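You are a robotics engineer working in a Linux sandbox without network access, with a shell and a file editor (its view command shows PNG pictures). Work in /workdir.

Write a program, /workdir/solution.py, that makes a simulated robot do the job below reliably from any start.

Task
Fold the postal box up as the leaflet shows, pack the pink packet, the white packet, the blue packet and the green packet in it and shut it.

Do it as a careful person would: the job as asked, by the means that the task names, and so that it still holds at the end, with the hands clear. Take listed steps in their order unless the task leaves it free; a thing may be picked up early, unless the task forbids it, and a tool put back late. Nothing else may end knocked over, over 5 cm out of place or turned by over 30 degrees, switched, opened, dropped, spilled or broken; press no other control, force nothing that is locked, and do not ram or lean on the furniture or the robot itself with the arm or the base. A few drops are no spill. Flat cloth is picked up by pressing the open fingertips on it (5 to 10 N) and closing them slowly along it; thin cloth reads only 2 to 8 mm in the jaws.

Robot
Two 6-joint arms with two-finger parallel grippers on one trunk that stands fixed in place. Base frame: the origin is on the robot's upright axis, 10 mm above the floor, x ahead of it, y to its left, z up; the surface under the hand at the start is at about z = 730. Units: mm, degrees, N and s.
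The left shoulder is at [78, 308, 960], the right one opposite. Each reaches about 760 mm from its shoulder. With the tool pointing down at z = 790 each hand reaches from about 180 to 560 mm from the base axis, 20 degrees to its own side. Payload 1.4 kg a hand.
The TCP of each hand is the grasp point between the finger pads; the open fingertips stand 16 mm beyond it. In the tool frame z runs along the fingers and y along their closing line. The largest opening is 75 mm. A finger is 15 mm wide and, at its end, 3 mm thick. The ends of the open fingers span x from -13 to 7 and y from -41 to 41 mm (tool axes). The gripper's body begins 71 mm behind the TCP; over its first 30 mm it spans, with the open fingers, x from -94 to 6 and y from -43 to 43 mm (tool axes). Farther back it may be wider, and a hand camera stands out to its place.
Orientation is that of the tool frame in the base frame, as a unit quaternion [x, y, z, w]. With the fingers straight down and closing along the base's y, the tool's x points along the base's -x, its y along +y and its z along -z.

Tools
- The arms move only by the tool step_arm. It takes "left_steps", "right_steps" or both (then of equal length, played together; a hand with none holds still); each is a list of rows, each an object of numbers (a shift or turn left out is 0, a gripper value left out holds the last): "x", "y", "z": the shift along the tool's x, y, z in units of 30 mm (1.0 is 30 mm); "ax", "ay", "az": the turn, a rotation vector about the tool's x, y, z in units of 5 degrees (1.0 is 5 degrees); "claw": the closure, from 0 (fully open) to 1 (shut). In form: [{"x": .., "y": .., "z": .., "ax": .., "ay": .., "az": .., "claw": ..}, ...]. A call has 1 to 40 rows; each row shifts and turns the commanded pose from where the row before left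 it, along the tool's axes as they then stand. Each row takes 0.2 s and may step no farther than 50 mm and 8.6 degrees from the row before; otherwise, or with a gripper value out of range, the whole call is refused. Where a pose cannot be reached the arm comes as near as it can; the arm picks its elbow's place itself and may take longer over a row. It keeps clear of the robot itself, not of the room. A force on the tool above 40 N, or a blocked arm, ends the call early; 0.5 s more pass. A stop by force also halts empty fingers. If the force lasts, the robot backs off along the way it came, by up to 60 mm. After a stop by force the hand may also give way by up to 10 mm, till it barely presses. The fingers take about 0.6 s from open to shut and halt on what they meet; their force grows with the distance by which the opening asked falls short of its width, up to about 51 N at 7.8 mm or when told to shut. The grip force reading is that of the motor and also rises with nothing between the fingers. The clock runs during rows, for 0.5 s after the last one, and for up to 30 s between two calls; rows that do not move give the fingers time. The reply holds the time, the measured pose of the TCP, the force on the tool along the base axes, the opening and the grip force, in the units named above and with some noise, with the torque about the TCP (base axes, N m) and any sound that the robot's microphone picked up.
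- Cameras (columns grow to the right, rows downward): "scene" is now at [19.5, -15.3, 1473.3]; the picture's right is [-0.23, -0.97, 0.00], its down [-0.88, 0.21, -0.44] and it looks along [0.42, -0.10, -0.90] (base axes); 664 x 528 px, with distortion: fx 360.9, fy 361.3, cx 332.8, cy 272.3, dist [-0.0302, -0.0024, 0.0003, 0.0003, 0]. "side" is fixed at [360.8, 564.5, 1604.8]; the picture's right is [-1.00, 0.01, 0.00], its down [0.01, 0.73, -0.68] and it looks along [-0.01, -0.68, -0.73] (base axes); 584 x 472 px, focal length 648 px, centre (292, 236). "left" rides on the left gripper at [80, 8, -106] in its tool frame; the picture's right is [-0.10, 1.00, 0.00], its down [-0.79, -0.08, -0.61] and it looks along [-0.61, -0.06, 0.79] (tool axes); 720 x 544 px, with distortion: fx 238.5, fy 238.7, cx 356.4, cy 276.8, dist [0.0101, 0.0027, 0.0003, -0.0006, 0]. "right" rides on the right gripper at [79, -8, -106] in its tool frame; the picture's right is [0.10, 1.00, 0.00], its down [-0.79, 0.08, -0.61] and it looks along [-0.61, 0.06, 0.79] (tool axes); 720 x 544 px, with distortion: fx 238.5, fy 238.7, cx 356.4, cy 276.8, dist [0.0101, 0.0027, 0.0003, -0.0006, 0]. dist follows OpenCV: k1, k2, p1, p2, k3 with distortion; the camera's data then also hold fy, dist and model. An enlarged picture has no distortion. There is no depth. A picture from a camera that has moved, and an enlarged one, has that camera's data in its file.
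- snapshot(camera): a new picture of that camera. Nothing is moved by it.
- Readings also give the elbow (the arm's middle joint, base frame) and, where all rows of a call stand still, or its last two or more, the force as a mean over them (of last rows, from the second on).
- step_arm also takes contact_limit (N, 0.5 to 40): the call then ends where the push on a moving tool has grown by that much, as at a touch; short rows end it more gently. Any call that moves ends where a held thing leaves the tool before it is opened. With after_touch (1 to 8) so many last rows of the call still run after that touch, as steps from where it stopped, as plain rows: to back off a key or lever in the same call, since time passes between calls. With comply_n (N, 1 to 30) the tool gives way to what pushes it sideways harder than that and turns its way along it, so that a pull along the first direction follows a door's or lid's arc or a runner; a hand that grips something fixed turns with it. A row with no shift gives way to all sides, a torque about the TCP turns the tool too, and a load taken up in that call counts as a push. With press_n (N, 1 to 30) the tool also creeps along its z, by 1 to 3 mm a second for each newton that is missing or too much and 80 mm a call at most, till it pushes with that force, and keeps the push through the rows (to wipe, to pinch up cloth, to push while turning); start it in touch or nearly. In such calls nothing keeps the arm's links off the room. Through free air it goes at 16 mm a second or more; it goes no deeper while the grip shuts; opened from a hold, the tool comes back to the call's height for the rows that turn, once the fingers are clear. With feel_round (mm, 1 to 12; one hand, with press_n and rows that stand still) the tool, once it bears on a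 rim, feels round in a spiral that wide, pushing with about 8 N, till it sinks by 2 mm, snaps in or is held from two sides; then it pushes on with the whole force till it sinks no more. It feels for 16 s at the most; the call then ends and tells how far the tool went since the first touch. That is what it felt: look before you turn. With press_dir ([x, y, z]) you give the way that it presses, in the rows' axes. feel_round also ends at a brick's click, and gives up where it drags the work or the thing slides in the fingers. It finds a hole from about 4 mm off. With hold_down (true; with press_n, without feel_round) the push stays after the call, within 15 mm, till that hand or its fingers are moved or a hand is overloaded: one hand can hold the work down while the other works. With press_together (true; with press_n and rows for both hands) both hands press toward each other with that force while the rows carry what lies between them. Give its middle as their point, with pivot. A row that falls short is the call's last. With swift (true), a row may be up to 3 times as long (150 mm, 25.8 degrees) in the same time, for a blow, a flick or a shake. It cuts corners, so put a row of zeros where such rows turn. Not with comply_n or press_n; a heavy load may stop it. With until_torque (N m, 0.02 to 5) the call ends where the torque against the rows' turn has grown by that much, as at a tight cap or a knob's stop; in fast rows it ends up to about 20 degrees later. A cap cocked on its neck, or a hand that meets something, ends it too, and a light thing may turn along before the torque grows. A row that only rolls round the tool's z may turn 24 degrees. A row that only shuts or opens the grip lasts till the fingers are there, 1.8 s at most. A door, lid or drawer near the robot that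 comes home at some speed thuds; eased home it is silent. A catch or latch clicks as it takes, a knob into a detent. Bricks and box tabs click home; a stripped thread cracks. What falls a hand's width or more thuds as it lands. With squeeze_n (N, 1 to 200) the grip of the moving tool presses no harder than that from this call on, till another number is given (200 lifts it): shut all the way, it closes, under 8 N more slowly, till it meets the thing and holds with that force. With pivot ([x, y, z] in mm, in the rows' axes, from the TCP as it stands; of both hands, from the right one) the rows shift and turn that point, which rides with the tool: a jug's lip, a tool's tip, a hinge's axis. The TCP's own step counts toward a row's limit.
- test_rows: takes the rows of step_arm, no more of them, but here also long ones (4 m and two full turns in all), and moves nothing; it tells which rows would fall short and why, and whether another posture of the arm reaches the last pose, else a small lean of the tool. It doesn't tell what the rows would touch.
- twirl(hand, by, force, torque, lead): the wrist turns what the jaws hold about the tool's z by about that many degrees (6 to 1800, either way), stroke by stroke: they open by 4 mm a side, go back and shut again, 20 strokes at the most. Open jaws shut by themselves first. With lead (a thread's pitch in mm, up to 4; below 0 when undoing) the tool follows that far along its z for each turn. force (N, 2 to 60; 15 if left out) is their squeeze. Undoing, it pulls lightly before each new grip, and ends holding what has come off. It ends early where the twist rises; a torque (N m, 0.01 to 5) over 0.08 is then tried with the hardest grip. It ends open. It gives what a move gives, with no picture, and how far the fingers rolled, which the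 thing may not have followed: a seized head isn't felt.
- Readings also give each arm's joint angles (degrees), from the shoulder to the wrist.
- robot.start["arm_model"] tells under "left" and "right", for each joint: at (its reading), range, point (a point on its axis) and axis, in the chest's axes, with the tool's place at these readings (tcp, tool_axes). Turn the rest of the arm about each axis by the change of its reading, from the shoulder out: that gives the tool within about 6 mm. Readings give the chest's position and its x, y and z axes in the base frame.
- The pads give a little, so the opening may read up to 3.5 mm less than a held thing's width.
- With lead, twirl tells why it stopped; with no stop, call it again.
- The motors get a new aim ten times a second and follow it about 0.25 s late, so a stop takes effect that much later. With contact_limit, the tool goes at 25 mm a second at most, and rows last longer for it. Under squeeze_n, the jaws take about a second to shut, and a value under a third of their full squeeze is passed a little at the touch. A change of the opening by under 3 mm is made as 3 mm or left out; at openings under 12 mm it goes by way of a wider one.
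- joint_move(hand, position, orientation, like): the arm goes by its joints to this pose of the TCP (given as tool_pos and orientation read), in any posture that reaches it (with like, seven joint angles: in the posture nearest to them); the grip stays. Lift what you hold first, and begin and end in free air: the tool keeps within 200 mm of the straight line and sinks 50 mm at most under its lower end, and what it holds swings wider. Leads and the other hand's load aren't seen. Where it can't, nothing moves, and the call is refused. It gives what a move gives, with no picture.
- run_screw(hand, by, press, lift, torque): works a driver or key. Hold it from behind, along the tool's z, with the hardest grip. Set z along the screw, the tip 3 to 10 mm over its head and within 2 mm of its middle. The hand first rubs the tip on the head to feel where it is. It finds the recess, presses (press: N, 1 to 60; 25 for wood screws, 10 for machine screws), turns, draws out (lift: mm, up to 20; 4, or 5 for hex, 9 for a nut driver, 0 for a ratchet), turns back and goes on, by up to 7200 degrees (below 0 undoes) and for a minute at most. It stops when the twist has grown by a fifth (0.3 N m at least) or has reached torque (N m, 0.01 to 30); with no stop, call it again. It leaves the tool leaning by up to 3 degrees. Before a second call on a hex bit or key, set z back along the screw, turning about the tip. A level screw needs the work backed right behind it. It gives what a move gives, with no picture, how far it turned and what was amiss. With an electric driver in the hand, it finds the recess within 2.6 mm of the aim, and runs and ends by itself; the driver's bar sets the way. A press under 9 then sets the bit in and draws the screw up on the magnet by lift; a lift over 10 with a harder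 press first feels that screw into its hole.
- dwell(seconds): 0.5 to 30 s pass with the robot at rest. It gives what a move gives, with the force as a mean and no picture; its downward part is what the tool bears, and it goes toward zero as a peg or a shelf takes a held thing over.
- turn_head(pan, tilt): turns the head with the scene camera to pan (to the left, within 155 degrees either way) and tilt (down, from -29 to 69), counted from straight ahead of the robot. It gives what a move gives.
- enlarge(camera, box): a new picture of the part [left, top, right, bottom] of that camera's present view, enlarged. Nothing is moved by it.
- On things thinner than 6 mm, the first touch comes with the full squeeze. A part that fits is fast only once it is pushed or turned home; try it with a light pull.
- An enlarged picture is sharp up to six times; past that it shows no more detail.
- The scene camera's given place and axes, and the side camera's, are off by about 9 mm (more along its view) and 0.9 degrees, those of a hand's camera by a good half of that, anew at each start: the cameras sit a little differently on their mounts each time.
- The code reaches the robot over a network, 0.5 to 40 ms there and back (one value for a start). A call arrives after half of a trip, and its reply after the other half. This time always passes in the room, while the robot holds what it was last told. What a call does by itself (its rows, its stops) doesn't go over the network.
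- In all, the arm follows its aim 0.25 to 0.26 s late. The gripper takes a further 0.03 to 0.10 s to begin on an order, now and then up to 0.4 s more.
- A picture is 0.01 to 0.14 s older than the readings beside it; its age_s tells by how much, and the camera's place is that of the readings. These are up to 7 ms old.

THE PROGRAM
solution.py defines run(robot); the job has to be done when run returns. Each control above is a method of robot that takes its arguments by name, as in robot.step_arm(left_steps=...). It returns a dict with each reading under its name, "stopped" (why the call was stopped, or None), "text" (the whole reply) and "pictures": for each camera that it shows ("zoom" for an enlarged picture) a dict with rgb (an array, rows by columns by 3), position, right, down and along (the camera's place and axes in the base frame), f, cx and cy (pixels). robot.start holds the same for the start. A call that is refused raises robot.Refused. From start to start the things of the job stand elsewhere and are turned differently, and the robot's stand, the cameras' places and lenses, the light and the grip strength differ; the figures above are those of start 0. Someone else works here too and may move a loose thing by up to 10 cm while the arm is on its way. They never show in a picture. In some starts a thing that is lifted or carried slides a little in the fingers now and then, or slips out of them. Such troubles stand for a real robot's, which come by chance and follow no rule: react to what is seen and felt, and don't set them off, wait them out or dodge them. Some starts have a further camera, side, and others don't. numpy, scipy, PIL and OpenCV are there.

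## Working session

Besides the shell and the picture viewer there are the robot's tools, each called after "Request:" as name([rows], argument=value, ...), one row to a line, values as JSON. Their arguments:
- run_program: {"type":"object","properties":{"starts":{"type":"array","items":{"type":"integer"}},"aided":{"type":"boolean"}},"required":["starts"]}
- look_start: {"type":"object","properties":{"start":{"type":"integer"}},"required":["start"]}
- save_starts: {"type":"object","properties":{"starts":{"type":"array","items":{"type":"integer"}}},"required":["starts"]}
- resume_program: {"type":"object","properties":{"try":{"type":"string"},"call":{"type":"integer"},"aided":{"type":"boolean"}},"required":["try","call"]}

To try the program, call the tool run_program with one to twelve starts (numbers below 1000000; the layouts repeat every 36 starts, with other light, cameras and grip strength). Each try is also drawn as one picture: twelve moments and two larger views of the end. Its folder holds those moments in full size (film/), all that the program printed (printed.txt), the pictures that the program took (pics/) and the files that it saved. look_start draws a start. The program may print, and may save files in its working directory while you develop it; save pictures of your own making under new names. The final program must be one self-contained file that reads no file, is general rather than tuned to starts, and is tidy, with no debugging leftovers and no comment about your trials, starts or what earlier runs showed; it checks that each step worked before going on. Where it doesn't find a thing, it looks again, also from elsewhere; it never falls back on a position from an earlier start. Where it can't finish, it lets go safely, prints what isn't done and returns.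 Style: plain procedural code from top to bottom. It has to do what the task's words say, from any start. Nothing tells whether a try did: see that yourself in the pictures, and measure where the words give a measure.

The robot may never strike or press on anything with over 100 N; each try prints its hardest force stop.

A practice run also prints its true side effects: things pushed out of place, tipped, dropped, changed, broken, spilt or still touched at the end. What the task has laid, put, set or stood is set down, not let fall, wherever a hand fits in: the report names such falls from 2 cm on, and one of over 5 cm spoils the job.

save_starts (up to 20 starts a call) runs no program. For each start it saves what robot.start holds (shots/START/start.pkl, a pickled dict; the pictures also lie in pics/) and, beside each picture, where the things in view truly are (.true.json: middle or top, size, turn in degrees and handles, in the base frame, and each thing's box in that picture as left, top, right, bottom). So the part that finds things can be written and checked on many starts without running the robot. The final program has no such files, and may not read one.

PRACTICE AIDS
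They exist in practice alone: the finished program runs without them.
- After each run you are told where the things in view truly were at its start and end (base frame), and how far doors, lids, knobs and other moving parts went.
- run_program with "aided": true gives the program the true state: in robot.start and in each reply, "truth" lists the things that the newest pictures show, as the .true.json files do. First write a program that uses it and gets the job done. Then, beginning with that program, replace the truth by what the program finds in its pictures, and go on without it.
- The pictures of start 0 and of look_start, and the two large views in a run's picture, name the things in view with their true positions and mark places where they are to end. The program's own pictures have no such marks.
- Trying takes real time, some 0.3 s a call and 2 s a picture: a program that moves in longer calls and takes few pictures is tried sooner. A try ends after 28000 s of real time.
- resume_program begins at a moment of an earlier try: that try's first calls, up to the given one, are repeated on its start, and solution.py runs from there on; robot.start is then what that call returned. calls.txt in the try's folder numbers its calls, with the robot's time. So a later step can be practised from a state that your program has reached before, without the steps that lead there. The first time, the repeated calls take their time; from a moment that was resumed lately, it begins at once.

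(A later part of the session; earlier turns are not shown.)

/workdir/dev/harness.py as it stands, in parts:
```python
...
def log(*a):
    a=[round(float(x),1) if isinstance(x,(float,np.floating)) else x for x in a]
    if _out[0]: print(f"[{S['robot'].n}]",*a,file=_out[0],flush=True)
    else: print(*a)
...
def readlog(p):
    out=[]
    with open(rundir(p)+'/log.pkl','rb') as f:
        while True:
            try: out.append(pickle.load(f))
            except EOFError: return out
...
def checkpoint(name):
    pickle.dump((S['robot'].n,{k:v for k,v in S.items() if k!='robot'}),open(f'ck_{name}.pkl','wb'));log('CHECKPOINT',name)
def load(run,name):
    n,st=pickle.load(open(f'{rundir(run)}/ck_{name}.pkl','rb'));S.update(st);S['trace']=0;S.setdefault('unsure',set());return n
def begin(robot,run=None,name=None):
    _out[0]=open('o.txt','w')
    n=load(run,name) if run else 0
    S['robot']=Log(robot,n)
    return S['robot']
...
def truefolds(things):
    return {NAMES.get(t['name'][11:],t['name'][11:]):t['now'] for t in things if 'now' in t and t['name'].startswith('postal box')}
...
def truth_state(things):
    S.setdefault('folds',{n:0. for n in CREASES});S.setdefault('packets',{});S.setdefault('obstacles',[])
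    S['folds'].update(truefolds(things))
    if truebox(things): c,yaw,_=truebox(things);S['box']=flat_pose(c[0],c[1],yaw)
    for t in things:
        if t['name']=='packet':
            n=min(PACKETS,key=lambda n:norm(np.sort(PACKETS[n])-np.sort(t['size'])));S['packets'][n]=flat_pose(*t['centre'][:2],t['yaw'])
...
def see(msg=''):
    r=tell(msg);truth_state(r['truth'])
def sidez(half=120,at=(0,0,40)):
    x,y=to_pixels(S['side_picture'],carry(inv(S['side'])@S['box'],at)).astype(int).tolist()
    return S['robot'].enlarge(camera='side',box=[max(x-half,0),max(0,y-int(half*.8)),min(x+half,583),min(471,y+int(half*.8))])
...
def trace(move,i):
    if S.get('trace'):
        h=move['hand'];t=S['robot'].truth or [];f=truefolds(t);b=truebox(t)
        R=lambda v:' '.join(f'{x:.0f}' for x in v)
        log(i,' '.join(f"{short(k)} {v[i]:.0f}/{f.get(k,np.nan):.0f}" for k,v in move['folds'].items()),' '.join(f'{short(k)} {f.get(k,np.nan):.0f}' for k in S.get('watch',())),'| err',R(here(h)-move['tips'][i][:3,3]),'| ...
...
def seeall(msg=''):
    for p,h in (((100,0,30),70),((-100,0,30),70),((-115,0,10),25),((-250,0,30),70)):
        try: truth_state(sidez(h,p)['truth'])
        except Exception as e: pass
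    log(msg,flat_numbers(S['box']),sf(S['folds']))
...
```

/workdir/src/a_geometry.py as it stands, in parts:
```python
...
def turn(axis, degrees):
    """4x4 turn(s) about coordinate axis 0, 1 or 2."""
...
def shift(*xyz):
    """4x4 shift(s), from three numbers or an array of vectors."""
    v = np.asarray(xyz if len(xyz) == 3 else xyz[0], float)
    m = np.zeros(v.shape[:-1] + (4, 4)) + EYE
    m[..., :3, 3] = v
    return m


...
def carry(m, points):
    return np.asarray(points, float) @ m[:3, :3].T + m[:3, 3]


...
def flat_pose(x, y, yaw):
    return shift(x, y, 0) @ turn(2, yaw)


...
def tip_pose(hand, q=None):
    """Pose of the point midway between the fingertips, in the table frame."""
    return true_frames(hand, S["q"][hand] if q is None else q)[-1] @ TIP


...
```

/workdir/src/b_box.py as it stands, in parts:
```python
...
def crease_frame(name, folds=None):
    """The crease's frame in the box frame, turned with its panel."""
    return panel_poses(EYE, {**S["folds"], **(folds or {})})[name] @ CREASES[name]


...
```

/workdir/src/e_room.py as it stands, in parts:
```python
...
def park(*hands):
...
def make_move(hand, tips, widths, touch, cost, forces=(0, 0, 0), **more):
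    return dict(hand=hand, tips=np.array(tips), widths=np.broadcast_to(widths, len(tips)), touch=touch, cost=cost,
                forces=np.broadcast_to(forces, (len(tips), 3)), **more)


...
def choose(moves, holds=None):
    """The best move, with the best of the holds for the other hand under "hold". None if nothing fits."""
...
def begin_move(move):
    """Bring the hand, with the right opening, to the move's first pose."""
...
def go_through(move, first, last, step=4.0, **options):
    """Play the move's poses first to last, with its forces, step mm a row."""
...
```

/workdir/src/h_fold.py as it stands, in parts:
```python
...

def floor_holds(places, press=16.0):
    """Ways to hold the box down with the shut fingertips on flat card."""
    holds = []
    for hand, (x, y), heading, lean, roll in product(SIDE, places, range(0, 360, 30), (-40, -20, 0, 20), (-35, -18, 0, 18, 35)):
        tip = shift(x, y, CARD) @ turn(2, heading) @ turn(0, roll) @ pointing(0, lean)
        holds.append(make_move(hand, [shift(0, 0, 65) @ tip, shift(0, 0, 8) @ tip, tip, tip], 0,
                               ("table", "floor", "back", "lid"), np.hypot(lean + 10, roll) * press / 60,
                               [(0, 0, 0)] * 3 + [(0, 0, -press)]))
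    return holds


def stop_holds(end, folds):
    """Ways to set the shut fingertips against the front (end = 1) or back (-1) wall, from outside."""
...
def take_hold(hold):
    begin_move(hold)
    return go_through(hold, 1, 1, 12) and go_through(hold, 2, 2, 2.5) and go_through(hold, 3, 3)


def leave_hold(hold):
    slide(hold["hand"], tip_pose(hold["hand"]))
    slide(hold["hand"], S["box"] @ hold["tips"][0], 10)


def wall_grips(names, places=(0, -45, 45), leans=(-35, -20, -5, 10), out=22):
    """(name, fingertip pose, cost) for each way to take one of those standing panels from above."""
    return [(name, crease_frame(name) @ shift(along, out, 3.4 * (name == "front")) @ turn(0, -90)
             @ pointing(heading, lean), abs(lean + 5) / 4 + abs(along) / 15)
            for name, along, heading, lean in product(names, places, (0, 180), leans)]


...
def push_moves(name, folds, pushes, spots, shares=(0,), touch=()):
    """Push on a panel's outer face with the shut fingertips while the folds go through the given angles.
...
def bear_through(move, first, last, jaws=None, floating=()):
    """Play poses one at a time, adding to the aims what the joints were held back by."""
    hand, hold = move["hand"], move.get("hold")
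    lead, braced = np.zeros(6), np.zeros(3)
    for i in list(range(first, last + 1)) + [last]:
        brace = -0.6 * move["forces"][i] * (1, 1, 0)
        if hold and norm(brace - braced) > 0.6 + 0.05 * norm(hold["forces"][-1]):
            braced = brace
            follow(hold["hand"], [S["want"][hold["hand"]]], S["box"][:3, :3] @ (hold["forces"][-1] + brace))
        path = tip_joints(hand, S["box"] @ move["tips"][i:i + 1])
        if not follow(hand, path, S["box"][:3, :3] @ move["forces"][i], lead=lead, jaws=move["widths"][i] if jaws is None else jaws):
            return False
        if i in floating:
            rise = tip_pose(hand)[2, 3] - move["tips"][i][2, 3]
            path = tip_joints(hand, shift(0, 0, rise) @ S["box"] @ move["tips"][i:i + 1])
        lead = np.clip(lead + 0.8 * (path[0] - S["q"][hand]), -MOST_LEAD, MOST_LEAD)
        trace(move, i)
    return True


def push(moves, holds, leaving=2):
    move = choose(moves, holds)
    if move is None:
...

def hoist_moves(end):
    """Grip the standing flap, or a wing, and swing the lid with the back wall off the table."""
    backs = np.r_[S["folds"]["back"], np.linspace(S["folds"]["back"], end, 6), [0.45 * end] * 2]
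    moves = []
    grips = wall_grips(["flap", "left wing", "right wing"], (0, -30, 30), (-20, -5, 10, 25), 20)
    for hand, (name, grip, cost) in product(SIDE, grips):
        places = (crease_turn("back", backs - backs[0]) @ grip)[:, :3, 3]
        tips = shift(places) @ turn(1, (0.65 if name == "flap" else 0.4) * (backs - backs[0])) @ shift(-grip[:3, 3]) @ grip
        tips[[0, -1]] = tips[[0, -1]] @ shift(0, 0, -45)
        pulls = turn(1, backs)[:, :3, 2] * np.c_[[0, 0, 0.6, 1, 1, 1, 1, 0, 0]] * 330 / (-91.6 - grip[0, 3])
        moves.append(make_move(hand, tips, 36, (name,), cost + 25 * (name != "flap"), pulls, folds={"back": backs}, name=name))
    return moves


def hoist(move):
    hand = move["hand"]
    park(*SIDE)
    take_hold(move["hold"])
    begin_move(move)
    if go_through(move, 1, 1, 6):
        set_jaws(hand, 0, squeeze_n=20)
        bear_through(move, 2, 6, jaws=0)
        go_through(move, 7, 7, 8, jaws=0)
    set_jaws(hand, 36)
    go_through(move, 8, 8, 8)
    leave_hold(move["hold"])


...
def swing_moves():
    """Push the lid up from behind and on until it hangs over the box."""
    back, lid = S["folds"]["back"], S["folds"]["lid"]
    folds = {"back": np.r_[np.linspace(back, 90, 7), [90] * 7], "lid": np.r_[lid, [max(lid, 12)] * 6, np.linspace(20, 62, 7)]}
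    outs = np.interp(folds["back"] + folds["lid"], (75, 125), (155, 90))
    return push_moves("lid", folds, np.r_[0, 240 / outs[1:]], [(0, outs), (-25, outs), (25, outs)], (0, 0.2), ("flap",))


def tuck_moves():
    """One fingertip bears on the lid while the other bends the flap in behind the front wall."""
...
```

```bash
cd /workdir; dev/o
```

```text
/workdir/runs/048_start25
[966]  ([415.0, 43.0, 736.0], 70.0, 0) lid 6 flap 81 LW 82
[966] right 46.0 [ 0.8 -0.  -0.6] [ 0.8 -0.  -0.6]
[973] 2 back 31/31 lid 6/6 LW 82 RW 88 | err -0 4 -1 | F 2 -0 -2 w 0 42 | box -2 0 0 0
[975] 3 back 41/47 lid 12/7 LW 82 RW 88 | err 4 -0 5 | F -0 0 0 w 0 42 | box -3 -1 1 0
[976] 4 back 51/54 lid 12/9 LW 82 RW 88 | err 1 -1 0 | F 0 0 -0 w 0 42 | box -3 -1 1 0
[977] 5 back 60/62 lid 12/10 LW 82 RW 88 | err 1 -5 2 | F 2 0 -2 w 0 42 | box -3 -2 1 1
[978] 6 back 70/71 lid 12/12 LW 82 RW 88 | err -1 -1 -6 | F 2 0 -1 w 0 41 | box -2 -2 1 0
[979] 7 back 80/80 lid 12/13 LW 82 RW 88 | err 1 1 -2 | F 1 -0 -0 w 0 41 | box -3 -2 1 2
[980] 8 back 90/88 lid 12/14 LW 82 RW 88 | err -1 0 -1 | F 2 -0 -1 w 0 42 | box -3 -2 1 2
[981] 9 back 90/90 lid 20/18 LW 82 RW 88 | err -3 0 0 | F 4 -0 -2 w 0 42 | box -3 -2 1 2
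[982] 10 back 90/90 lid 27/27 LW 82 RW 88 | err 0 -1 1 | F 5 -0 -3 w 0 41 | box -3 -3 2 2
[983] 11 back 90/90 lid 34/35 LW 82 RW 88 | err 2 -1 2 | F 4 0 -3 w 0 42 | box -2 -4 2 0
[984] 12 back 90/90 lid 41/42 LW 82 RW 88 | err 2 -1 2 | F 4 -0 -3 w 0 41 | box -2 -4 2 0
[985] 13 back 90/91 lid 48/42 LW 82 RW 88 | err -1 -3 8 | F 7 0 -7 w 0 42 | box 2 -6 3 0
[986] 14 back 90/91 lid 55/42 LW 81 RW 88 | err 1 -4 15 | F 10 0 -10 w 0 42 | box 10 -8 3 0
[987] 15 back 90/91 lid 62/42 LW 80 RW 88 | err 6 -10 23 | F 14 1 -16 w 0 41 | box 22 -12 5 0
[988] 15 back 90/91 lid 62/42 LW 80 RW 88 | err 8 -8 22 | F 15 1 -20 w 0 42 | box 24 -11 5 0
[989] CHECKPOINT swung
[992]  ([434.0, 79.0, 736.0], 73.0, 0) front 90 top 77 inner 102 back 91 lid 42 flap 81 RBE 96 RW 88 LBE 95 LW 80
[992] 58.4
[995] 1 back 90/91 lid 62/42 flap 81/81 LW 80 RW 88 | err -24 -5 24 | F 3 1 -9 w 72 3 | box 10 3 -0 0
[996] 2 back 90/91 lid 70/42 flap 81/81 LW 80 RW 88 | err -32 -4 37 | F 6 1 -18 w 73 7 | box 11 3 -0 0
[997] 2 back 90/91 lid 70/43 flap 81/81 LW 79 RW 88 | err -30 -3 33 | F 9 2 -27 w 74 10 | box 12 4 -0 0
[998] 59.1
[1002] CHECKPOINT backed
[1003] STOPPED stopped in row 2 (left hand): the held thing left the tool; the commanded pose is now the measured one
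[1004] 3 back 90/86 lid 70/37 flap 85/90 LW 80 RW 88 | err -17 1 25 | F 1 0 -12 w 42 9 | box 71 9 2 0
[1006] STOPPED stopped in row 1 (left hand): the held thing left the tool; the commanded pose is now the measured one
[1007] 4 back 90/72 lid 70/56 flap 98/88 LW 82 RW 88 | err -19 0 17 | F 1 1 -14 w 39 14 | box 72 7 -0 0
[1009] STOPPED stopped in row 1 (left hand): the held thing left the tool; the commanded pose is now the measured one
[1010] 5 back 90/72 lid 70/55 flap 110/94 LW 82 RW 88 | err -18 -2 19 | F 2 -0 -15 w 33 49 | box 74 6 -1 0
[1011] 6 back 90/71 lid 74/58 flap 110/94 LW 83 RW 88 | err -11 -2 26 | F 2 -1 -18 w 33 49 | box 81 6 1 0
[1012] 7 back 90/75 lid 78/59 flap 108/107 LW 90 RW 91 | err -4 -2 28 | F -1 -2 -22 w 37 17 | box 81 6 1 0
[1013] 8 back 90/77 lid 81/60 flap 100/111 LW 91 RW 92 | err -3 0 31 | F -5 -2 -30 w 40 19 | box 81 6 1 0
[1014] 8 back 90/78 lid 81/60 flap 100/113 LW 91 RW 92 | err -4 0 29 | F -8 -3 -33 w 41 22 | box 81 6 1 0
[1015] CHECKPOINT tucked
[1016] 9 back 90/80 lid 82/61 flap 95/95 LW 91 RW 92 | err -18 -6 27 | F 1 1 -15 w 74 10 | box 69 -1 -3 0
[1017] 10 back 90/82 lid 86/62 flap 92/88 LW 90 RW 92 | err -14 -6 32 | F 0 1 -28 w 74 16 | box 69 -1 -3 0
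[1018] 11 back 90/82 lid 90/63 flap 90/89 LW 90 RW 91 | err -14 -3 34 | F -0 2 -41 w 75 25 | box 69 -1 -3 0
[1019] STOPPED stopped in row 1 (left hand): the force on the tool passed its limit at 44 N (the readings are from after the stop); the commanded pose is now the measured one
[1020] CHECKPOINT pressed
[1022]  ([455.0, 146.0, 736.0], 70.0, 0) front 90 top 77 inner 102 back 79 lid 56 flap 85 RBE 89 RW 90 LBE 89 LW 89
[1025]  ([455.0, 146.0, 736.0], 70.0, 0) front 90 top 77 inner 102 back 79 lid 56 flap 85 RBE 89 RW 90 LBE 89 LW 89
```

Request:
resume_program(try="045_start25", call=910, aided=true)

```text
start 25: the program ran to its end; ended at 1528 s after 100 calls; force stops 0; side effects: none; picture: runs/049_start25/film.png
truly, at the start (base frame, mm): postal box middle [399.0, -1.0, 736.0], turned 151.0 degrees; packet middle [579.0, 335.0, 748.0], turned -2.0 degrees; postal box inside top [398.0, -2.0, 738.0], turned 151.0 degrees; packet middle [517.0, 255.0, 744.0], turned 3.0 degrees; packet middle [587.0, 162.0, 745.0], turned -153.0 degrees; packet middle [694.0, 255.0, 749.0], turned -61.0 degrees; postal box back wall middle [344.0, -103.0, 736.0], turned to -0.0 degrees (shut 90.0, open 0.0); postal box right back ear middle [229.0, -40.0, 736.0], turned to 0.0 degrees (shut 90.0, open 0.0); postal box lid middle [291.0, -200.0, 736.0], turned to 0.0 degrees (shut 90.0, open 0.0); postal box right side middle [284.0, 61.0, 736.0], turned to 0.0 degrees (shut 90.0, open 0.0); postal box right lid wing middle [183.0, -145.0, 736.0], turned to 0.0 degrees (shut 90.0, open 0.0); postal box left back ear middle [459.0, -164.0, 736.0], turned to 0.0 degrees (shut 90.0, open 0.0); postal box left side middle [514.0, -63.0, 736.0],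 turned to 0.0 degrees (shut 90.0, open 0.0); postal box right front ear middle [340.0, 165.0, 736.0], turned to -0.0 degrees (shut 90.0, open 0.0); postal box left lid wing middle [395.0, -260.0, 736.0], turned to 0.0 degrees (shut 90.0, open 0.0); postal box front wall middle [454.0, 101.0, 736.0], turned to -0.0 degrees (shut 90.0, open 0.0)
truly, at the end (base frame, mm): postal box middle [414.0, 40.0, 736.0], turned 159.0 degrees; packet middle [579.0, 335.0, 748.0], turned -2.0 degrees; postal box inside top [414.0, 38.0, 738.0], turned 159.0 degrees; packet middle [517.0, 255.0, 744.0], turned 3.0 degrees; packet middle [608.0, 195.0, 745.0], turned -163.0 degrees; packet middle [694.0, 255.0, 749.0], turned -61.0 degrees; plywood divider middle [93.0, -647.0, 793.0], turned -127.0 degrees; plywood divider middle [71.0, -677.0, 793.0], turned -127.0 degrees; postal box lid flap middle [306.0, -248.0, 777.0], turned to 95.2 degrees (shut 90.0, open 0.0); plywood divider middle [48.0, -708.0, 793.0], turned -127.0 degrees; plywood divider middle [25.0, -738.0, 793.0], turned -127.0 degrees; divider holder middle [48.0, -708.0, 747.0], turned -127.0 degrees; postal box left lid wing middle [431.0, -208.0, 769.0], turned to 89.2 degrees (shut 90.0, open 0.0); plywood divider middle [3.0, -769.0, 793.0], turned -127.0 degrees
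truly, parts that move: postal box back wall turns from 90 (shut) to 0 (open) degrees: -0 at the start, -0.1 to 31.6 on the way, 6.8 at the end; postal box right back ear turns from 90 (shut) to 0 (open) degrees: 0 at the start, 0 to 85.2 on the way, 85 at the end; postal box lid turns from 90 (shut) to 0 (open) degrees: 0 at the start, -2.5 to 13.6 on the way, -1.6 at the end; postal box right side turns from 90 (shut) to 0 (open) degrees: 0 at the start, 0 to 88.8 on the way, 88.8 at the end; postal box right lid wing turns from 90 (shut) to 0 (open) degrees: 0 at the start, 0 to 87.8 on the way, 87.8 at the end; postal box left back ear turns from 90 (shut) to 0 (open) degrees: 0 at the start, 0 to 83.3 on the way, 83.3 at the end; postal box left side turns from 90 (shut) to 0 (open) degrees: 0 at the start, 0 to 88.8 on the way, 88.7 at the end; postal box right front ear turns from 90 (shut) to 0 (open) degrees: -0 at the start, -0 to -0 on the way, -0 at the end
```

```bash
cd /workdir; dev/o
```

```text
/workdir/runs/049_start25
[911]  ([415.0, 44.0, 736.0], 69.0, 0) flap 80 LW 82
[911] nip right 58.5 [ 26.5  31.2 122.6   7.3 101.7 -41.8]
[915] land [-2.3  1.   1.3]
[917] LW 85 | roll 22 20 at 4 -6 -1 | F -0 -2 -14 w 66 63 0 | box 0 0 -0
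[918] LW 93 | roll 25 24 at 4 -6 -1 | F -0 -2 -14 w 61 60 0 | box 0 0 -0
[919] LW 101 | roll 27 26 at 4 -6 -1 | F -0 -2 -13 w 55 55 0 | box 0 0 -0
[920] LW 113 | roll 28 27 at 4 -6 -1 | F -0 -2 -15 w 49 46 0 | box 0 0 -0
[921] LW 118 | roll 29 27 at 4 -6 -1 | F -0 -2 -15 w 43 43 0 | box 0 0 -0
[922] LW 125 | roll 28 27 at 2 -4 -1 | F -0 -2 -17 w 38 39 0 | box 0 0 -0
[923] LW 135 | roll 27 26 at 3 -3 -1 | F -0 -1 -21 w 34 35 0 | box 0 0 -0
[924] LW 143 | roll 23 23 at 3 -2 -1 | F -0 -1 -22 w 31 31 0 | box 0 0 -0
[925] LW 154 | roll 18 18 at 3 -2 -0 | F 0 -1 -23 w 27 28 0 | box 0 0 -0
[926] LW 168 | roll 10 9 at 4 -1 -0 | F -0 -2 -21 w 25 24 0 | box 0 0 -0
[927] LW 89 | roll 15 16 at 2 1 1 | F 0 3 -16 w 70 69 0 | box 0 0 -0
[933]  [415.  44.  69.] front 90 top 79 inner 102 flap 80 RS 89 RFE 90 RBE 85 RW 88 LS 89 LFE 90 LBE 83 LW 89
[933] nip right 54.1 [ 20.3  33.  118.   38.7 109.9  45.4]
[938] land [-1.8  1.3  1.9]
[940] flap 80 | roll 20 20 at 2 -0 1 | F -1 -2 -16 w 66 66 0 | box -1 -0 -0
[941] flap 90 | roll 25 25 at 2 -1 1 | F -1 -2 -15 w 61 59 0 | box -1 -0 -0
[942] flap 97 | roll 27 27 at 2 -0 0 | F -1 -2 -16 w 54 55 0 | box -1 -0 -0
[943] flap 111 | roll 28 28 at 2 -0 0 | F -1 -2 -15 w 47 46 0 | box -1 -0 -0
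[944] flap 118 | roll 29 28 at 2 -0 0 | F -1 -2 -15 w 41 41 0 | box -1 -0 -0
[945] flap 124 | roll 28 28 at 2 0 1 | F -0 -2 -18 w 37 37 0 | box -1 -0 -0
[946] flap 139 | roll 25 25 at 2 1 1 | F -0 -2 -18 w 32 31 0 | box -1 -0 -0
[947] flap 150 | roll 20 20 at 2 1 1 | F 0 -3 -18 w 29 27 0 | box -1 -0 -0
[948] flap 164 | roll 12 13 at 2 2 1 | F -0 -3 -18 w 26 24 0 | box -1 -0 -0
[949] flap 172 | roll 2 3 at 2 2 2 | F -0 -4 -18 w 24 24 1 | box -1 -0 -0
[950] flap 95 | roll 15 13 at 1 -9 1 | F -1 4 -17 w 70 69 0 | box -4 -0 -0
[956]  [414.  40.  69.] front 90 top 79 inner 102 flap 95 RS 89 RFE 90 RBE 85 RW 88 LS 89 LFE 90 LBE 83 LW 89
[956] CHECKPOINT nipped
[956] right flap 41.0
[982]  [414.  40.  69.] front 90 top 79 inner 102 back 17 flap 88 RS 89 RFE 90 RBE 85 RW 88 LS 89 LFE 90 LBE 83 LW 89
[982] push right 26.8 24.9 [-18.1  32.2 129.   17.1  40.5   7.7] [ 22.   24.  103.2  14.3  55.5  59.3] [ 0.8 -0.  -0.6] [ 0.  1. -0.]
[1001] pushed ([414.0, 40.0, 736.0], 69.0, 0) front 90 top 77 inner 102 back 7 lid -2 RS 89 RBE 85 LS 89 LBE 83 LW 89
[1004] True
[1010]  [414.  40.  69.] front 90 top 79 inner 102 back 17 flap 95 RS 89 RFE 90 RBE 85 RW 88 LS 89 LFE 90 LBE 83 LW 89
[1010] CHECKPOINT up
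```

```bash
cd /workdir; python3 - <<'E'
p='src/h_fold.py';s=open(p).read()
s=s.replace('def hoist_moves(end):','def hoist_moves(end, shares=(0.6, 0.4, 0.2)):')
s=s.replace('''    grips = wall_grips(["flap", "left wing", "right wing"], (0, -30, 30), (-20, -5, 10, 25), 20)
    for hand, (name, grip, cost) in product(SIDE, grips):''','''    grips = wall_grips(["flap"], (0, -30, 30), (-20, -5, 10, 25, 40), 20)
    for hand, (name, grip, cost), share in product(SIDE, grips, shares):''')
s=s.replace('(0.65 if name == "flap" else 0.4) * (backs','share * (backs').replace('cost + 25 * (name != "flap"), pulls, folds={"back": backs}, name=name)','cost + 20 * (0.6 - share), pulls, folds={"back": backs}, name=share)')
open(p,'w').write(s)
E
cat > /tmp/t.py <<'E'
exec(open('/workdir/dev/harness.py').read())
load(49,'nipped')
H=floor_holds([(x,y) for x in (0,30) for y in (-30,0,30)],14)
for b in ((414,40,69),(414,0,90),(450,0,50),(480,-50,30)):
  S['box']=flat_pose(*b);S['packets']={}
  for e in (42,55,65,75):
    m=choose(hoist_moves(e),H)
    print(b,e,m and (m['hand'],m['name'],round(m['score']),m['path'][6],m['tips'][1][:3,2]))
E
python3 /tmp/t.py
```

```text
(414, 40, 69) 42 ('right', 0.2, 50, array([ 23.9,  20. ,  96.9,  69.5, 103.6,  48.6]), array([-0.1, -0.1, -1. ]))
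(414, 40, 69) 55 ('right', 0.2, 39, array([ 31.4,  22.5,  86.7,  70.9, 115.9,  53.1]), array([-0.1, -0.3, -0.9]))
(414, 40, 69) 65 ('right', 0.2, 22, array([ 34.9,  31.2,  70.6,  81.5, 117. ,  57. ]), array([-0.1, -0.3, -0.9]))
(414, 40, 69) 75 None
(414, 0, 90) 42 ('right', 0.6, 56, array([ 22.6,  30.7,  86.1,  70.9, 120.6,  26.7]), array([-0.1, -0.1, -1. ]))
(414, 0, 90) 55 ('right', 0.6, 54, array([ 31.9,  30.6,  82.1,  68.4, 132.9,  28.8]), array([-0.1, -0.3, -0.9]))
(414, 0, 90) 65 ('right', 0.4, 50, array([ 33.8,  31.3,  74.5,  73.2, 126.9,  31.4]), array([-0.1, -0.3, -0.9]))
(414, 0, 90) 75 ('right', 0.2, 37, array([ 34.4,  30.3,  70.4,  72.9, 117.7,  32.9]), array([-0.1, -0.3, -0.9]))
(450, 0, 50) 42 ('right', 0.2, 39, array([ 18.4,  17.6, 100.3,  71.5, 101.9,  62.3]), array([-0.1, -0.1, -1. ]))
(450, 0, 50) 55 ('right', 0.2, 16, array([ 22.3,  26.6,  81.6,  84.3, 102.4,  66.5]), array([-0.1, -0.1, -1. ]))
(450, 0, 50) 65 None
(450, 0, 50) 75 None
(480, -50, 30) 42 ('right', 0.2, 40, array([ 11.3,  15. , 107.3,  74.4,  85.4,  75.4]), array([-0.1,  0.2, -1. ]))
(480, -50, 30) 55 ('right', 0.2, 7, array([18.6, 22. , 91.7, 84.9, 83.8, 82.6]), array([-0.1,  0.2, -1. ]))
(480, -50, 30) 65 None
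(480, -50, 30) 75 None
```

```bash
cd /workdir; python3 - <<'E'
p='src/h_fold.py';s=open(p).read()
s=s.replace('''        trace(move, i)
    return True
''','''        trace(move, i)
        misses.append(norm((tip_pose(hand) - tip_pose(hand, path[0]))[:3, 3]))
        if min(misses[-2:]) > 13:
            return False
    return True
''').replace("lead, braced = np.zeros(6), np.zeros(3)","lead, braced, misses = np.zeros(6), np.zeros(3), [0]")
open(p,'w').write(s)
p='dev/harness.py';s=open(p).read()
s+='''def seeback():
    # back fold from the lid's true middle
    for p in ((-230,0,50),(-130,0,130)):
        t=sidez(40,p)['truth'];truth_state(t)
        for x in t:
            if x['name']=='postal box lid':
                c=carry(inv(S['box']),np.array(x['centre'])-(0,0,S['table_z']));a=np.arange(-5,110,.5)
                P=(crease_frame('lid',{'back':a})@(0,86.5,0,1))[:,:3];S['folds']['back']=a[norm(P-c,axis=1).argmin()];log('back',S['folds']['back'],'lid',S['folds']['lid']);return
'''
open(p,'w').write(s)
E
cat > solution.py <<'E'
exec(open('/workdir/dev/harness.py').read())
def run(robot):
    robot=begin(robot,49,'nipped');see()
    S['trace']=1;S['watch']=('lid','flap')
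    H=floor_holds([(x,y) for x in (0,30) for y in (-30,0,30)],14)
    m=choose(hoist_moves(55),H);log(m['hand'],m['name'],m['score'])
    hoist(m);S['folds']['back']=17;park(*SIDE);seeall();seeback();S['trace']=0
    f={'back':np.r_[np.linspace(S['folds']['back'],90,8),90,90],'lid':np.r_[[S['folds']['lid']]*8,16,32]}
    log(push(push_moves('lid',f,np.r_[0,[1.5]*9],[(0,155),(-40,155),(40,155)],(0,.3),('flap',)),H))
    park(*SIDE);seeall();S['folds']['back']=31;seeback()
    checkpoint('up')
    S['trace']=1;S['watch']=('left wing','right wing')
    m=choose(swing_moves(),stop_holds(1,{'back':90,'lid':62}));a=m['hand'];b=OTHER[a];log(a,m['score'],m['tips'][2][:3,2],m['tips'][-3][:3,2])
    take_hold(m['hold']);begin_move(m);go_through(m,1,1,10);ok=bear_through(m,2,15)
    S['folds'].update(back=90,lid=62);sidez(90,(0,0,60));S['m']=m;checkpoint('swung')
    if not ok: return
    leave_hold(m.pop('hold'));see()
    t=choose([k for k in tuck_moves() if k['hand']==b]);log(t['score'])
    begin_move(t);bear_through(t,1,2)
    go_through(m,16,17,8)
    k=choose([k for k in stop_holds(-1,{'back':90,'lid':70}) if k['hand']==a]);log(k['score'])
    take_hold(k);S['t']=t;checkpoint('backed')
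    t['hold']=k
    ok=bear_through(t,3,8);sidez(90,(0,0,60));checkpoint('tucked')
    if not ok: return
    bear_through(t,9,12);sidez(90,(0,0,60));checkpoint('pressed')
    go_through(t,13,14,5);see();leave_hold(k);see();sidez(90,(0,0,60))
E
python3 dev/dry.py 200
```

```text
0 0 -0 | F -0 -0 -14 w 72 0 | box  None
[1070] 12 back 90/nan lid 90/nan flap 90/nan LW nan RW nan | err -0 0 -0 | F -0 -0 -14 w 72 0 | box  None
[1071] CHECKPOINT pressed
[1073]  None 
[1076]  None 
 dry time 4.6
```

Request:
resume_program(try="049_start25", call=956, aided=true)

```text
start 25: the program ran to its end; ended at 1566 s after 79 calls; force stops 0; side effects: post box front is still touched; post box lid is still touched; picture: runs/050_start25/film.png
truly, at the start (base frame, mm): postal box middle [399.0, -1.0, 736.0], turned 151.0 degrees; packet middle [579.0, 335.0, 748.0], turned -2.0 degrees; postal box inside top [398.0, -2.0, 738.0], turned 151.0 degrees; packet middle [517.0, 255.0, 744.0], turned 3.0 degrees; packet middle [587.0, 162.0, 745.0], turned -153.0 degrees; packet middle [694.0, 255.0, 749.0], turned -61.0 degrees; postal box back wall middle [344.0, -103.0, 736.0], turned to -0.0 degrees (shut 90.0, open 0.0); postal box right back ear middle [229.0, -40.0, 736.0], turned to 0.0 degrees (shut 90.0, open 0.0); postal box lid middle [291.0, -200.0, 736.0], turned to 0.0 degrees (shut 90.0, open 0.0); postal box right side middle [284.0, 61.0, 736.0], turned to 0.0 degrees (shut 90.0, open 0.0); postal box right lid wing middle [183.0, -145.0, 736.0], turned to 0.0 degrees (shut 90.0, open 0.0); postal box left back ear middle [459.0, -164.0, 736.0], turned to 0.0 degrees (shut 90.0, open 0.0); postal box left side middle [514.0, -63.0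, 736.0], turned to 0.0 degrees (shut 90.0, open 0.0); postal box right front ear middle [340.0, 165.0, 736.0], turned to -0.0 degrees (shut 90.0, open 0.0); postal box left lid wing middle [395.0, -260.0, 736.0], turned to 0.0 degrees (shut 90.0, open 0.0); postal box front wall middle [454.0, 101.0, 736.0], turned to -0.0 degrees (shut 90.0, open 0.0)
truly, at the end (base frame, mm): postal box middle [432.0, 63.0, 736.0], turned 169.0 degrees; packet middle [579.0, 335.0, 748.0], turned -2.0 degrees; postal box inside top [431.0, 61.0, 738.0], turned 169.0 degrees; packet middle [517.0, 255.0, 744.0], turned 3.0 degrees; packet middle [608.0, 195.0, 745.0], turned -163.0 degrees; packet middle [694.0, 255.0, 749.0], turned -61.0 degrees; postal box front wall middle [450.0, 153.0, 760.0], turned to 89.6 degrees (shut 90.0, open 0.0); postal box lid middle [426.0, 32.0, 848.0], turned to 42.2 degrees (shut 90.0, open 0.0); postal box inner wall middle [448.0, 146.0, 762.0], turned to 102.1 degrees (shut 90.0, open 0.0); postal box wall top middle [449.0, 150.0, 785.0], turned to 76.8 degrees (shut 90.0, open 0.0); postal box lid flap middle [440.0, 103.0, 896.0], turned to 94.4 degrees (shut 90.0, open 0.0); postal box left lid wing middle [529.0, 27.0, 837.0], turned to 89.2 degrees (shut 90.0, open 0.0); postal box right lid wing middle [323.0, 68.0, 838.0], turned to 72.6 degrees (shut 90.0, open 0.0); postal box back wall middle [414.0, -26.0, 760.0], turned to 90.7 degrees (shut 90.0, open 0.0); postal box right back ear middle [336.0, -6.0, 761.0], turned to 94.5 degrees (shut 90.0, open 0.0); postal box left back ear middle [494.0, -37.0, 761.0], turned to 94.1 degrees (shut 90.0, open 0.0)
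truly, parts that move: postal box back wall turns from 90 (shut) to 0 (open) degrees: -0 at the start, -0.1 to 90.7 on the way, 90.7 at the end; postal box right back ear turns from 90 (shut) to 0 (open) degrees: 0 at the start, 0 to 94.5 on the way, 94.5 at the end; postal box lid turns from 90 (shut) to 0 (open) degrees: 0 at the start, 0 to 42.2 on the way, 42.2 at the end; postal box right side turns from 90 (shut) to 0 (open) degrees: 0 at the start, 0 to 88.8 on the way, 88.8 at the end; postal box right lid wing turns from 90 (shut) to 0 (open) degrees: 0 at the start, 0 to 87.8 on the way, 72.6 at the end; postal box left back ear turns from 90 (shut) to 0 (open) degrees: 0 at the start, 0 to 94.1 on the way, 94.1 at the end; postal box left side turns from 90 (shut) to 0 (open) degrees: 0 at the start, 0 to 88.8 on the way, 88.7 at the end; postal box right front ear turns from 90 (shut) to 0 (open) degrees: -0 at the start, -0 to -0 on the way, -0 at the end
```

```bash
cd /workdir; dev/o
```

```text
/workdir/runs/050_start25
[957]  ([414.0, 40.0, 736.0], 69.0, 0) inner 102 flap 95 RS 89 RBE 85 RW 88 LS 89 LBE 83 LW 89
[957] right 0.2 39.2
[967] 2 back 11/7 lid 6 flap 86 | err -1 1 -0 | F 1 1 6 w 3 19 | box 0 0 -0 0
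[968] 3 back 22/14 lid 11 flap 76 | err -3 1 1 | F 2 0 5 w 3 19 | box 0 0 -0 0
[969] 4 back 33/22 lid 14 flap 68 | err -6 1 -0 | F 2 0 2 w 3 19 | box 0 0 -0 0
[970] 5 back 44/33 lid 15 flap 60 | err -6 1 3 | F 3 0 -1 w 3 19 | box 0 0 -0 0
[971] 6 back 55/36 lid 24 flap 49 | err -7 1 4 | F 4 0 -3 w 3 19 | box 0 0 -0 0
[972] 6 back 55/32 lid 31 flap 46 | err -3 1 3 | F 4 -0 -6 w 3 19 | box 0 0 -0 0
[983]  [414.  40.  69.] front 90 top 79 inner 102 back 17 lid 8 flap 75 RS 89 RFE 90 RBE 85 RW 88 LS 89 LFE 90 LBE 83 LW 89
[984] back 8.5 lid 8.3
[984] push right 24.8 25.0 [-18.5  33.8 128.9  15.9  40.5   7.2] [ 23.9  27.4 100.8  12.2  56.7  61.2] [ 0.8 -0.  -0.6] [ 0.  1. -0.]
[1003] pushed ([418.0, 44.0, 736.0], 73.0, 0) front 90 top 77 inner 102 back 90 lid 28 flap 95 RS 89 RBE 90 RW 76 LW 89
[1006] True
[1012]  [420.  46.  75.] front 90 top 79 inner 102 back 8 lid 9 flap 94 RS 89 RFE 90 RBE 85 RW 88 LS 89 LFE 90 LBE 83 LW 89
[1013] back 27.5 lid 9.4
[1013] CHECKPOINT up
[1013] right 47.0 [ 0.8 -0.  -0.6] [ 0.8 -0.  -0.6]
[1020] 2 back 28/27 lid 9/9 LW 89 RW 74 | err -1 3 -2 | F 2 -0 -1 w 0 0 | box 0 0 -0 0
[1022] 3 back 38/41 lid 12/11 LW 89 RW 74 | err 5 -3 7 | F -1 0 0 w 0 0 | box -1 -1 1 0
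[1023] 4 back 48/49 lid 12/13 LW 89 RW 74 | err 3 -3 1 | F -1 -0 0 w 0 0 | box -1 -1 1 0
[1024] 5 back 59/57 lid 12/15 LW 89 RW 74 | err -0 -1 -2 | F -0 -0 0 w 0 0 | box -1 -0 1 0
[1025] 6 back 69/66 lid 12/17 LW 89 RW 74 | err 2 -1 -1 | F -1 -0 1 w 0 0 | box -1 -1 1 0
[1026] 7 back 80/74 lid 12/19 LW 89 RW 74 | err -2 2 -2 | F 0 -1 0 w 0 0 | box -1 -1 1 0
[1027] 8 back 90/84 lid 12/20 LW 89 RW 74 | err -1 -2 -2 | F 1 -0 -1 w 0 0 | box -1 -1 1 0
[1028] 9 back 90/89 lid 20/21 LW 89 RW 74 | err -3 0 -1 | F 2 -0 -1 w 0 0 | box -1 -1 1 0
[1029] 10 back 90/90 lid 27/28 LW 89 RW 74 | err 1 0 0 | F 1 -0 -1 w 0 0 | box -1 -1 1 0
[1030] 11 back 90/90 lid 34/34 LW 89 RW 74 | err 0 -0 2 | F 2 -0 -2 w 0 0 | box -1 -1 1 0
[1031] 12 back 90/90 lid 41/41 LW 89 RW 74 | err 1 -1 2 | F 2 -0 -3 w 0 0 | box -1 -1 1 0
[1032] 13 back 90/91 lid 48/42 LW 89 RW 73 | err -3 -2 7 | F 5 -0 -5 w 0 0 | box 1 -2 1 0
[1033] 14 back 90/91 lid 55/42 LW 89 RW 73 | err -1 -4 15 | F 9 -0 -9 w 0 0 | box 10 -5 2 0
[1034] 15 back 90/91 lid 62/42 LW 89 RW 73 | err 3 -7 22 | F 12 -0 -14 w 0 0 | box 20 -7 4 0
[1035] CHECKPOINT swung
```

```bash
cd /workdir; cat >> dev/harness.py <<'E'
def history(run,*names):
    last=None
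    for n,c,k,r in readlog(run):
        f=truefolds(r.get('truth') or []);v=tuple(round(f[x]) if x in f else None for x in names)
        if v!=last and any(x is not None for x in v): print(n,c[:4],''.join(x[0] for x in k if x.endswith('_steps')),*['-' if x is None else x for x in v],end=' | ');last=v
    print()
E
python3 -c "
exec(open('/workdir/dev/harness.py').read())
history(50,'right wing','flap','lid')"; python3 dev/mont.py last zoom 5:8 3 500
```

```text
956 star  88 95 0 | 958 step r - 95 - | 959 step l - - 0 | 964 step r - 95 0 | 967 step r - 86 6 | 968 step r - 76 11 | 969 step r - 68 14 | 970 step r - 60 15 | 971 step r - 49 24 | 972 step r - 46 31 | 973 step r - 74 13 | 974 step r - 75 8 | 978 step l 88 75 8 | 979 step r - 75 8 | 985 step l 88 - 8 | 990 step r - 75 8 | 993 step r - 75 13 | 994 step r - 75 18 | 995 step r - 75 23 | 996 step r - 75 27 | 997 step r - 75 30 | 1000 step r - 75 29 | 1001 step r 88 76 28 | 1002 step r 79 93 27 | 1003 enla  76 95 28 | 1004 step r - 94 - | 1007 step l 74 94 9 | 1008 step r - 94 9 | 1015 step l - - 9 | 1016 step l 74 - 9 | 1017 step l - - 9 | 1018 step r 74 94 9 | 1022 step r 74 94 11 | 1023 step r 74 94 13 | 1024 step r 74 94 15 | 1025 step r 74 94 17 | 1026 step r 74 94 19 | 1027 step r 74 94 20 | 1028 step r 74 94 21 | 1029 step r 74 94 28 | 1030 step r 74 94 34 | 1031 step r 74 94 41 | 1032 step r 73 94 42 | 
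/workdir/runs/050_start25 3
```

View /workdir/dev/a.png

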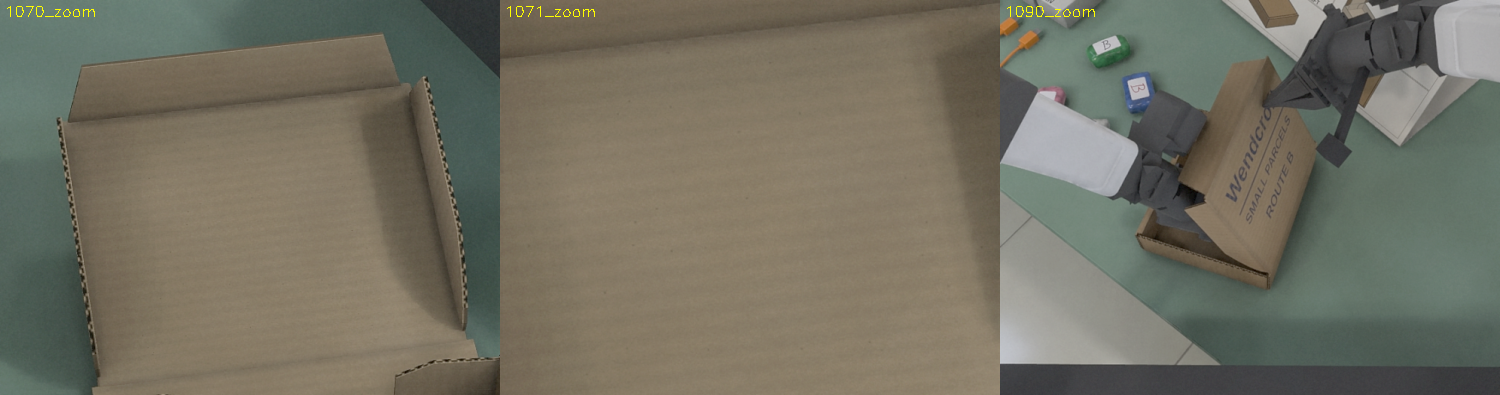

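```bash
cd /workdir; python3 - <<'E'
p='src/h_fold.py';s=open(p).read()
a=s.index("def hoist_moves");b=s.index("def hoist(")
s=s[:a]+'''def hoist_moves(end):
    """Grip the standing flap and swing the lid with the back wall off the table, keeping both taut."""
    back, lid, flap = (S["folds"][name] for name in ("back", "lid", "flap"))
    backs = np.r_[back, np.linspace(back, end, 6), [0.35 * end] * 2]
    lids = np.maximum(lid, (0, 0, 5, 8, 10, 10, 10, 0, 0))
    moves = []
    for share in (0.6, 0.4, 0.25):
        flaps = np.r_[(flap - (1 - share) * (backs - back + lids - lid))[:-2], [flap + 4] * 2]
        folds = {"back": backs, "lid": lids, "flap": flaps}
        carried = crease_frame("flap", folds) @ inv(crease_frame("flap"))
        pulls = turn(1, backs + lids)[:, :3, :3] @ (-3.5, 0, 1.8) * np.c_[[0, 0, 0.6, 1, 1, 1, 1, 0, 0]]
        for hand, (_, grip, cost) in product(SIDE, wall_grips(["flap"], (0, -30, 30), (-20, -5, 10, 25), 20)):
            tips = carried @ grip
            tips[[0, -1]] = tips[[0, -1]] @ shift(0, 0, -45)
            moves.append(make_move(hand, tips, 36, ("flap",), cost + 40 * (0.6 - share), pulls, folds=folds, name=share))
    return moves


'''+s[b:]
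s=s.replace('def floor_holds(places, press=16.0):','def floor_holds(places, press=16.0, folds=None):').replace('''[(0, 0, 0)] * 3 + [(0, 0, -press)]))''','''[(0, 0, 0)] * 3 + [(0, 0, -press)], folds=folds))''')
open(p,'w').write(s)
s=open('solution.py').read()
s=s.replace("hoist_moves(55)","hoist_moves(42)").replace("90,90],'lid':np.r_[[S['folds']['lid']]*8,16,32]}","90],'lid':np.r_[S['folds']['lid'],[8]*7,15]}\n    H=floor_holds([(x,y) for x in (20,45) for y in (-30,0,30)],14,{'back':90,'lid':18})")
open('solution.py','w').write(s)
E
python3 dev/dry.py 6000 | grep -v err | cut -c1-150
```

```text
[957]  None 
[957] right 0.2 33.2
[984]  [414.  40.  69.] front 90 top 79 inner 102 back 17 flap 95 RS 89 RFE 90 RBE 85 RW 88 LS 89 LFE 90 LBE 83 LW 89
 dry time 1.8Traceback (most recent call last):
  File "/workdir/dev/dry.py", line 28, in <module>
    try: run(Fake())
         ~~~^^^^^^^^
  File "<string>", line 10, in run
  File "/workdir/src/h_fold.py", line 203, in push_moves
    forces = np.vstack([np.zeros((2, 3)), np.reshape(pushes, (-1, 1)) * frames[:, :3, 2], np.zeros((2, 3))])
                                          ~~~~~~~~~~~~~~~~~~~~~~~~~~~~^~~~~~~~~~~~~~~~~~
ValueError: operands could not be broadcast together with shapes (10,1) (9,3) 
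```

```bash
cd /workdir; sed -i 's/\[1.5\]\*9/[1.5]*8/' solution.py; python3 dev/dry.py 16000 | grep -v err | cut -c1-110
```

```text
[957]  None 
[957] right 0.2 33.2
[984]  [414.  40.  69.] front 90 top 79 inner 102 back 17 flap 95 RS 89 RFE 90 RBE 85 RW 88 LS 89 LFE 90 LBE 8
[986] push right 17.9 24.9 [-18.1  32.2 129.   17.1  40.5   7.7] [ 19.4  20.5 106.   16.5  53.9  56.8] [ 0.8 -
[1005] pushed None 
[1008] True
[1014]  [414.  40.  69.] front 90 top 79 inner 102 back 17 flap 95 RS 89 RFE 90 RBE 85 RW 88 LS 89 LFE 90 LBE 
[1016] CHECKPOINT up
[1016] right 42.4 [ 0.8 -0.  -0.6] [ 0.4 -0.  -0.9]
[1041] CHECKPOINT swung
[1044]  None 
[1044] 59.4
[1050] 59.1
[1055] CHECKPOINT backed
[1065] CHECKPOINT tucked
[1071] CHECKPOINT pressed
[1073]  None 
[1076]  None 
 dry time 4.3
```

Request:
resume_program(try="049_start25", call=956, aided=true)

```text
start 25: the program ran to its end; ended at 1595 s after 113 calls; force stops 0; side effects: post box lid is still touched; picture: runs/051_start25/film.png
truly, at the start (base frame, mm): postal box middle [399.0, -1.0, 736.0], turned 151.0 degrees; packet middle [579.0, 335.0, 748.0], turned -2.0 degrees; postal box inside top [398.0, -2.0, 738.0], turned 151.0 degrees; packet middle [517.0, 255.0, 744.0], turned 3.0 degrees; packet middle [587.0, 162.0, 745.0], turned -153.0 degrees; packet middle [694.0, 255.0, 749.0], turned -61.0 degrees; postal box back wall middle [344.0, -103.0, 736.0], turned to -0.0 degrees (shut 90.0, open 0.0); postal box right back ear middle [229.0, -40.0, 736.0], turned to 0.0 degrees (shut 90.0, open 0.0); postal box lid middle [291.0, -200.0, 736.0], turned to 0.0 degrees (shut 90.0, open 0.0); postal box right side middle [284.0, 61.0, 736.0], turned to 0.0 degrees (shut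 90.0, open 0.0); postal box right lid wing middle [183.0, -145.0, 736.0], turned to 0.0 degrees (shut 90.0, open 0.0); postal box left back ear middle [459.0, -164.0, 736.0], turned to 0.0 degrees (shut 90.0, open 0.0); postal box left side middle [514.0, -63.0, 736.0], turned to 0.0 degrees (shut 90.0, open 0.0); postal box right front ear middle [340.0, 165.0, 736.0], turned to -0.0 degrees (shut 90.0, open 0.0); postal box left lid wing middle [395.0, -260.0, 736.0], turned to 0.0 degrees (shut 90.0, open 0.0); postal box front wall middle [454.0, 101.0, 736.0], turned to -0.0 degrees (shut 90.0, open 0.0)
truly, at the end (base frame, mm): postal box middle [428.0, 78.0, 736.0], turned 153.0 degrees; packet middle [579.0, 335.0, 748.0], turned -2.0 degrees; postal box inside top [427.0, 77.0, 738.0], turned 153.0 degrees; packet middle [517.0, 255.0, 744.0], turned 3.0 degrees; packet middle [608.0, 195.0, 745.0], turned -163.0 degrees; packet middle [694.0, 255.0, 749.0], turned -61.0 degrees; postal box lid flap middle [455.0, 131.0, 856.0], turned to 95.3 degrees (shut 90.0, open 0.0); postal box lid middle [417.0, 58.0, 829.0], turned to 65.5 degrees (shut 90.0, open 0.0); postal box wall top middle [468.0, 157.0, 785.0], turned to 77.0 degrees (shut 90.0, open 0.0); postal box back wall middle [385.0, -6.0, 760.0], turned to 83.2 degrees (shut 90.0, open 0.0); postal box inner wall middle [466.0, 154.0, 762.0], turned to 101.9 degrees (shut 90.0, open 0.0); postal box front wall middle [470.0, 160.0, 760.0], turned to 89.6 degrees (shut 90.0, open 0.0); postal box right back ear middle [316.0, 36.0, 761.0], turned to 89.0 degrees (shut 90.0, open 0.0); postal box left back ear middle [459.0, -37.0, 761.0], turned to 89.0 degrees (shut 90.0, open 0.0); postal box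 right lid wing middle [332.0, 115.0, 814.0], turned to 87.7 degrees (shut 90.0, open 0.0); postal box left lid wing middle [514.0, 22.0, 814.0], turned to 89.1 degrees (shut 90.0, open 0.0)
truly, parts that move: postal box back wall turns from 90 (shut) to 0 (open) degrees: -0 at the start, -0 to 90.6 on the way, 83.2 at the end; postal box right back ear turns from 90 (shut) to 0 (open) degrees: 0 at the start, 0 to 90.1 on the way, 89 at the end; postal box lid turns from 90 (shut) to 0 (open) degrees: 0 at the start, -1.7 to 81.7 on the way, 65.5 at the end; postal box right side turns from 90 (shut) to 0 (open) degrees: 0 at the start, 0 to 88.8 on the way, 88.8 at the end; postal box right lid wing turns from 90 (shut) to 0 (open) degrees: 0 at the start, 0 to 87.8 on the way, 87.7 at the end; postal box left back ear turns from 90 (shut) to 0 (open) degrees: 0 at the start, 0 to 90.1 on the way, 89 at the end; postal box left side turns from 90 (shut) to 0 (open) degrees: 0 at the start, 0 to 88.7 on the way, 88.7 at the end; postal box right front ear turns from 90 (shut) to 0 (open) degrees: -0 at the start, -0 to -0 on the way, -0 at the end
```

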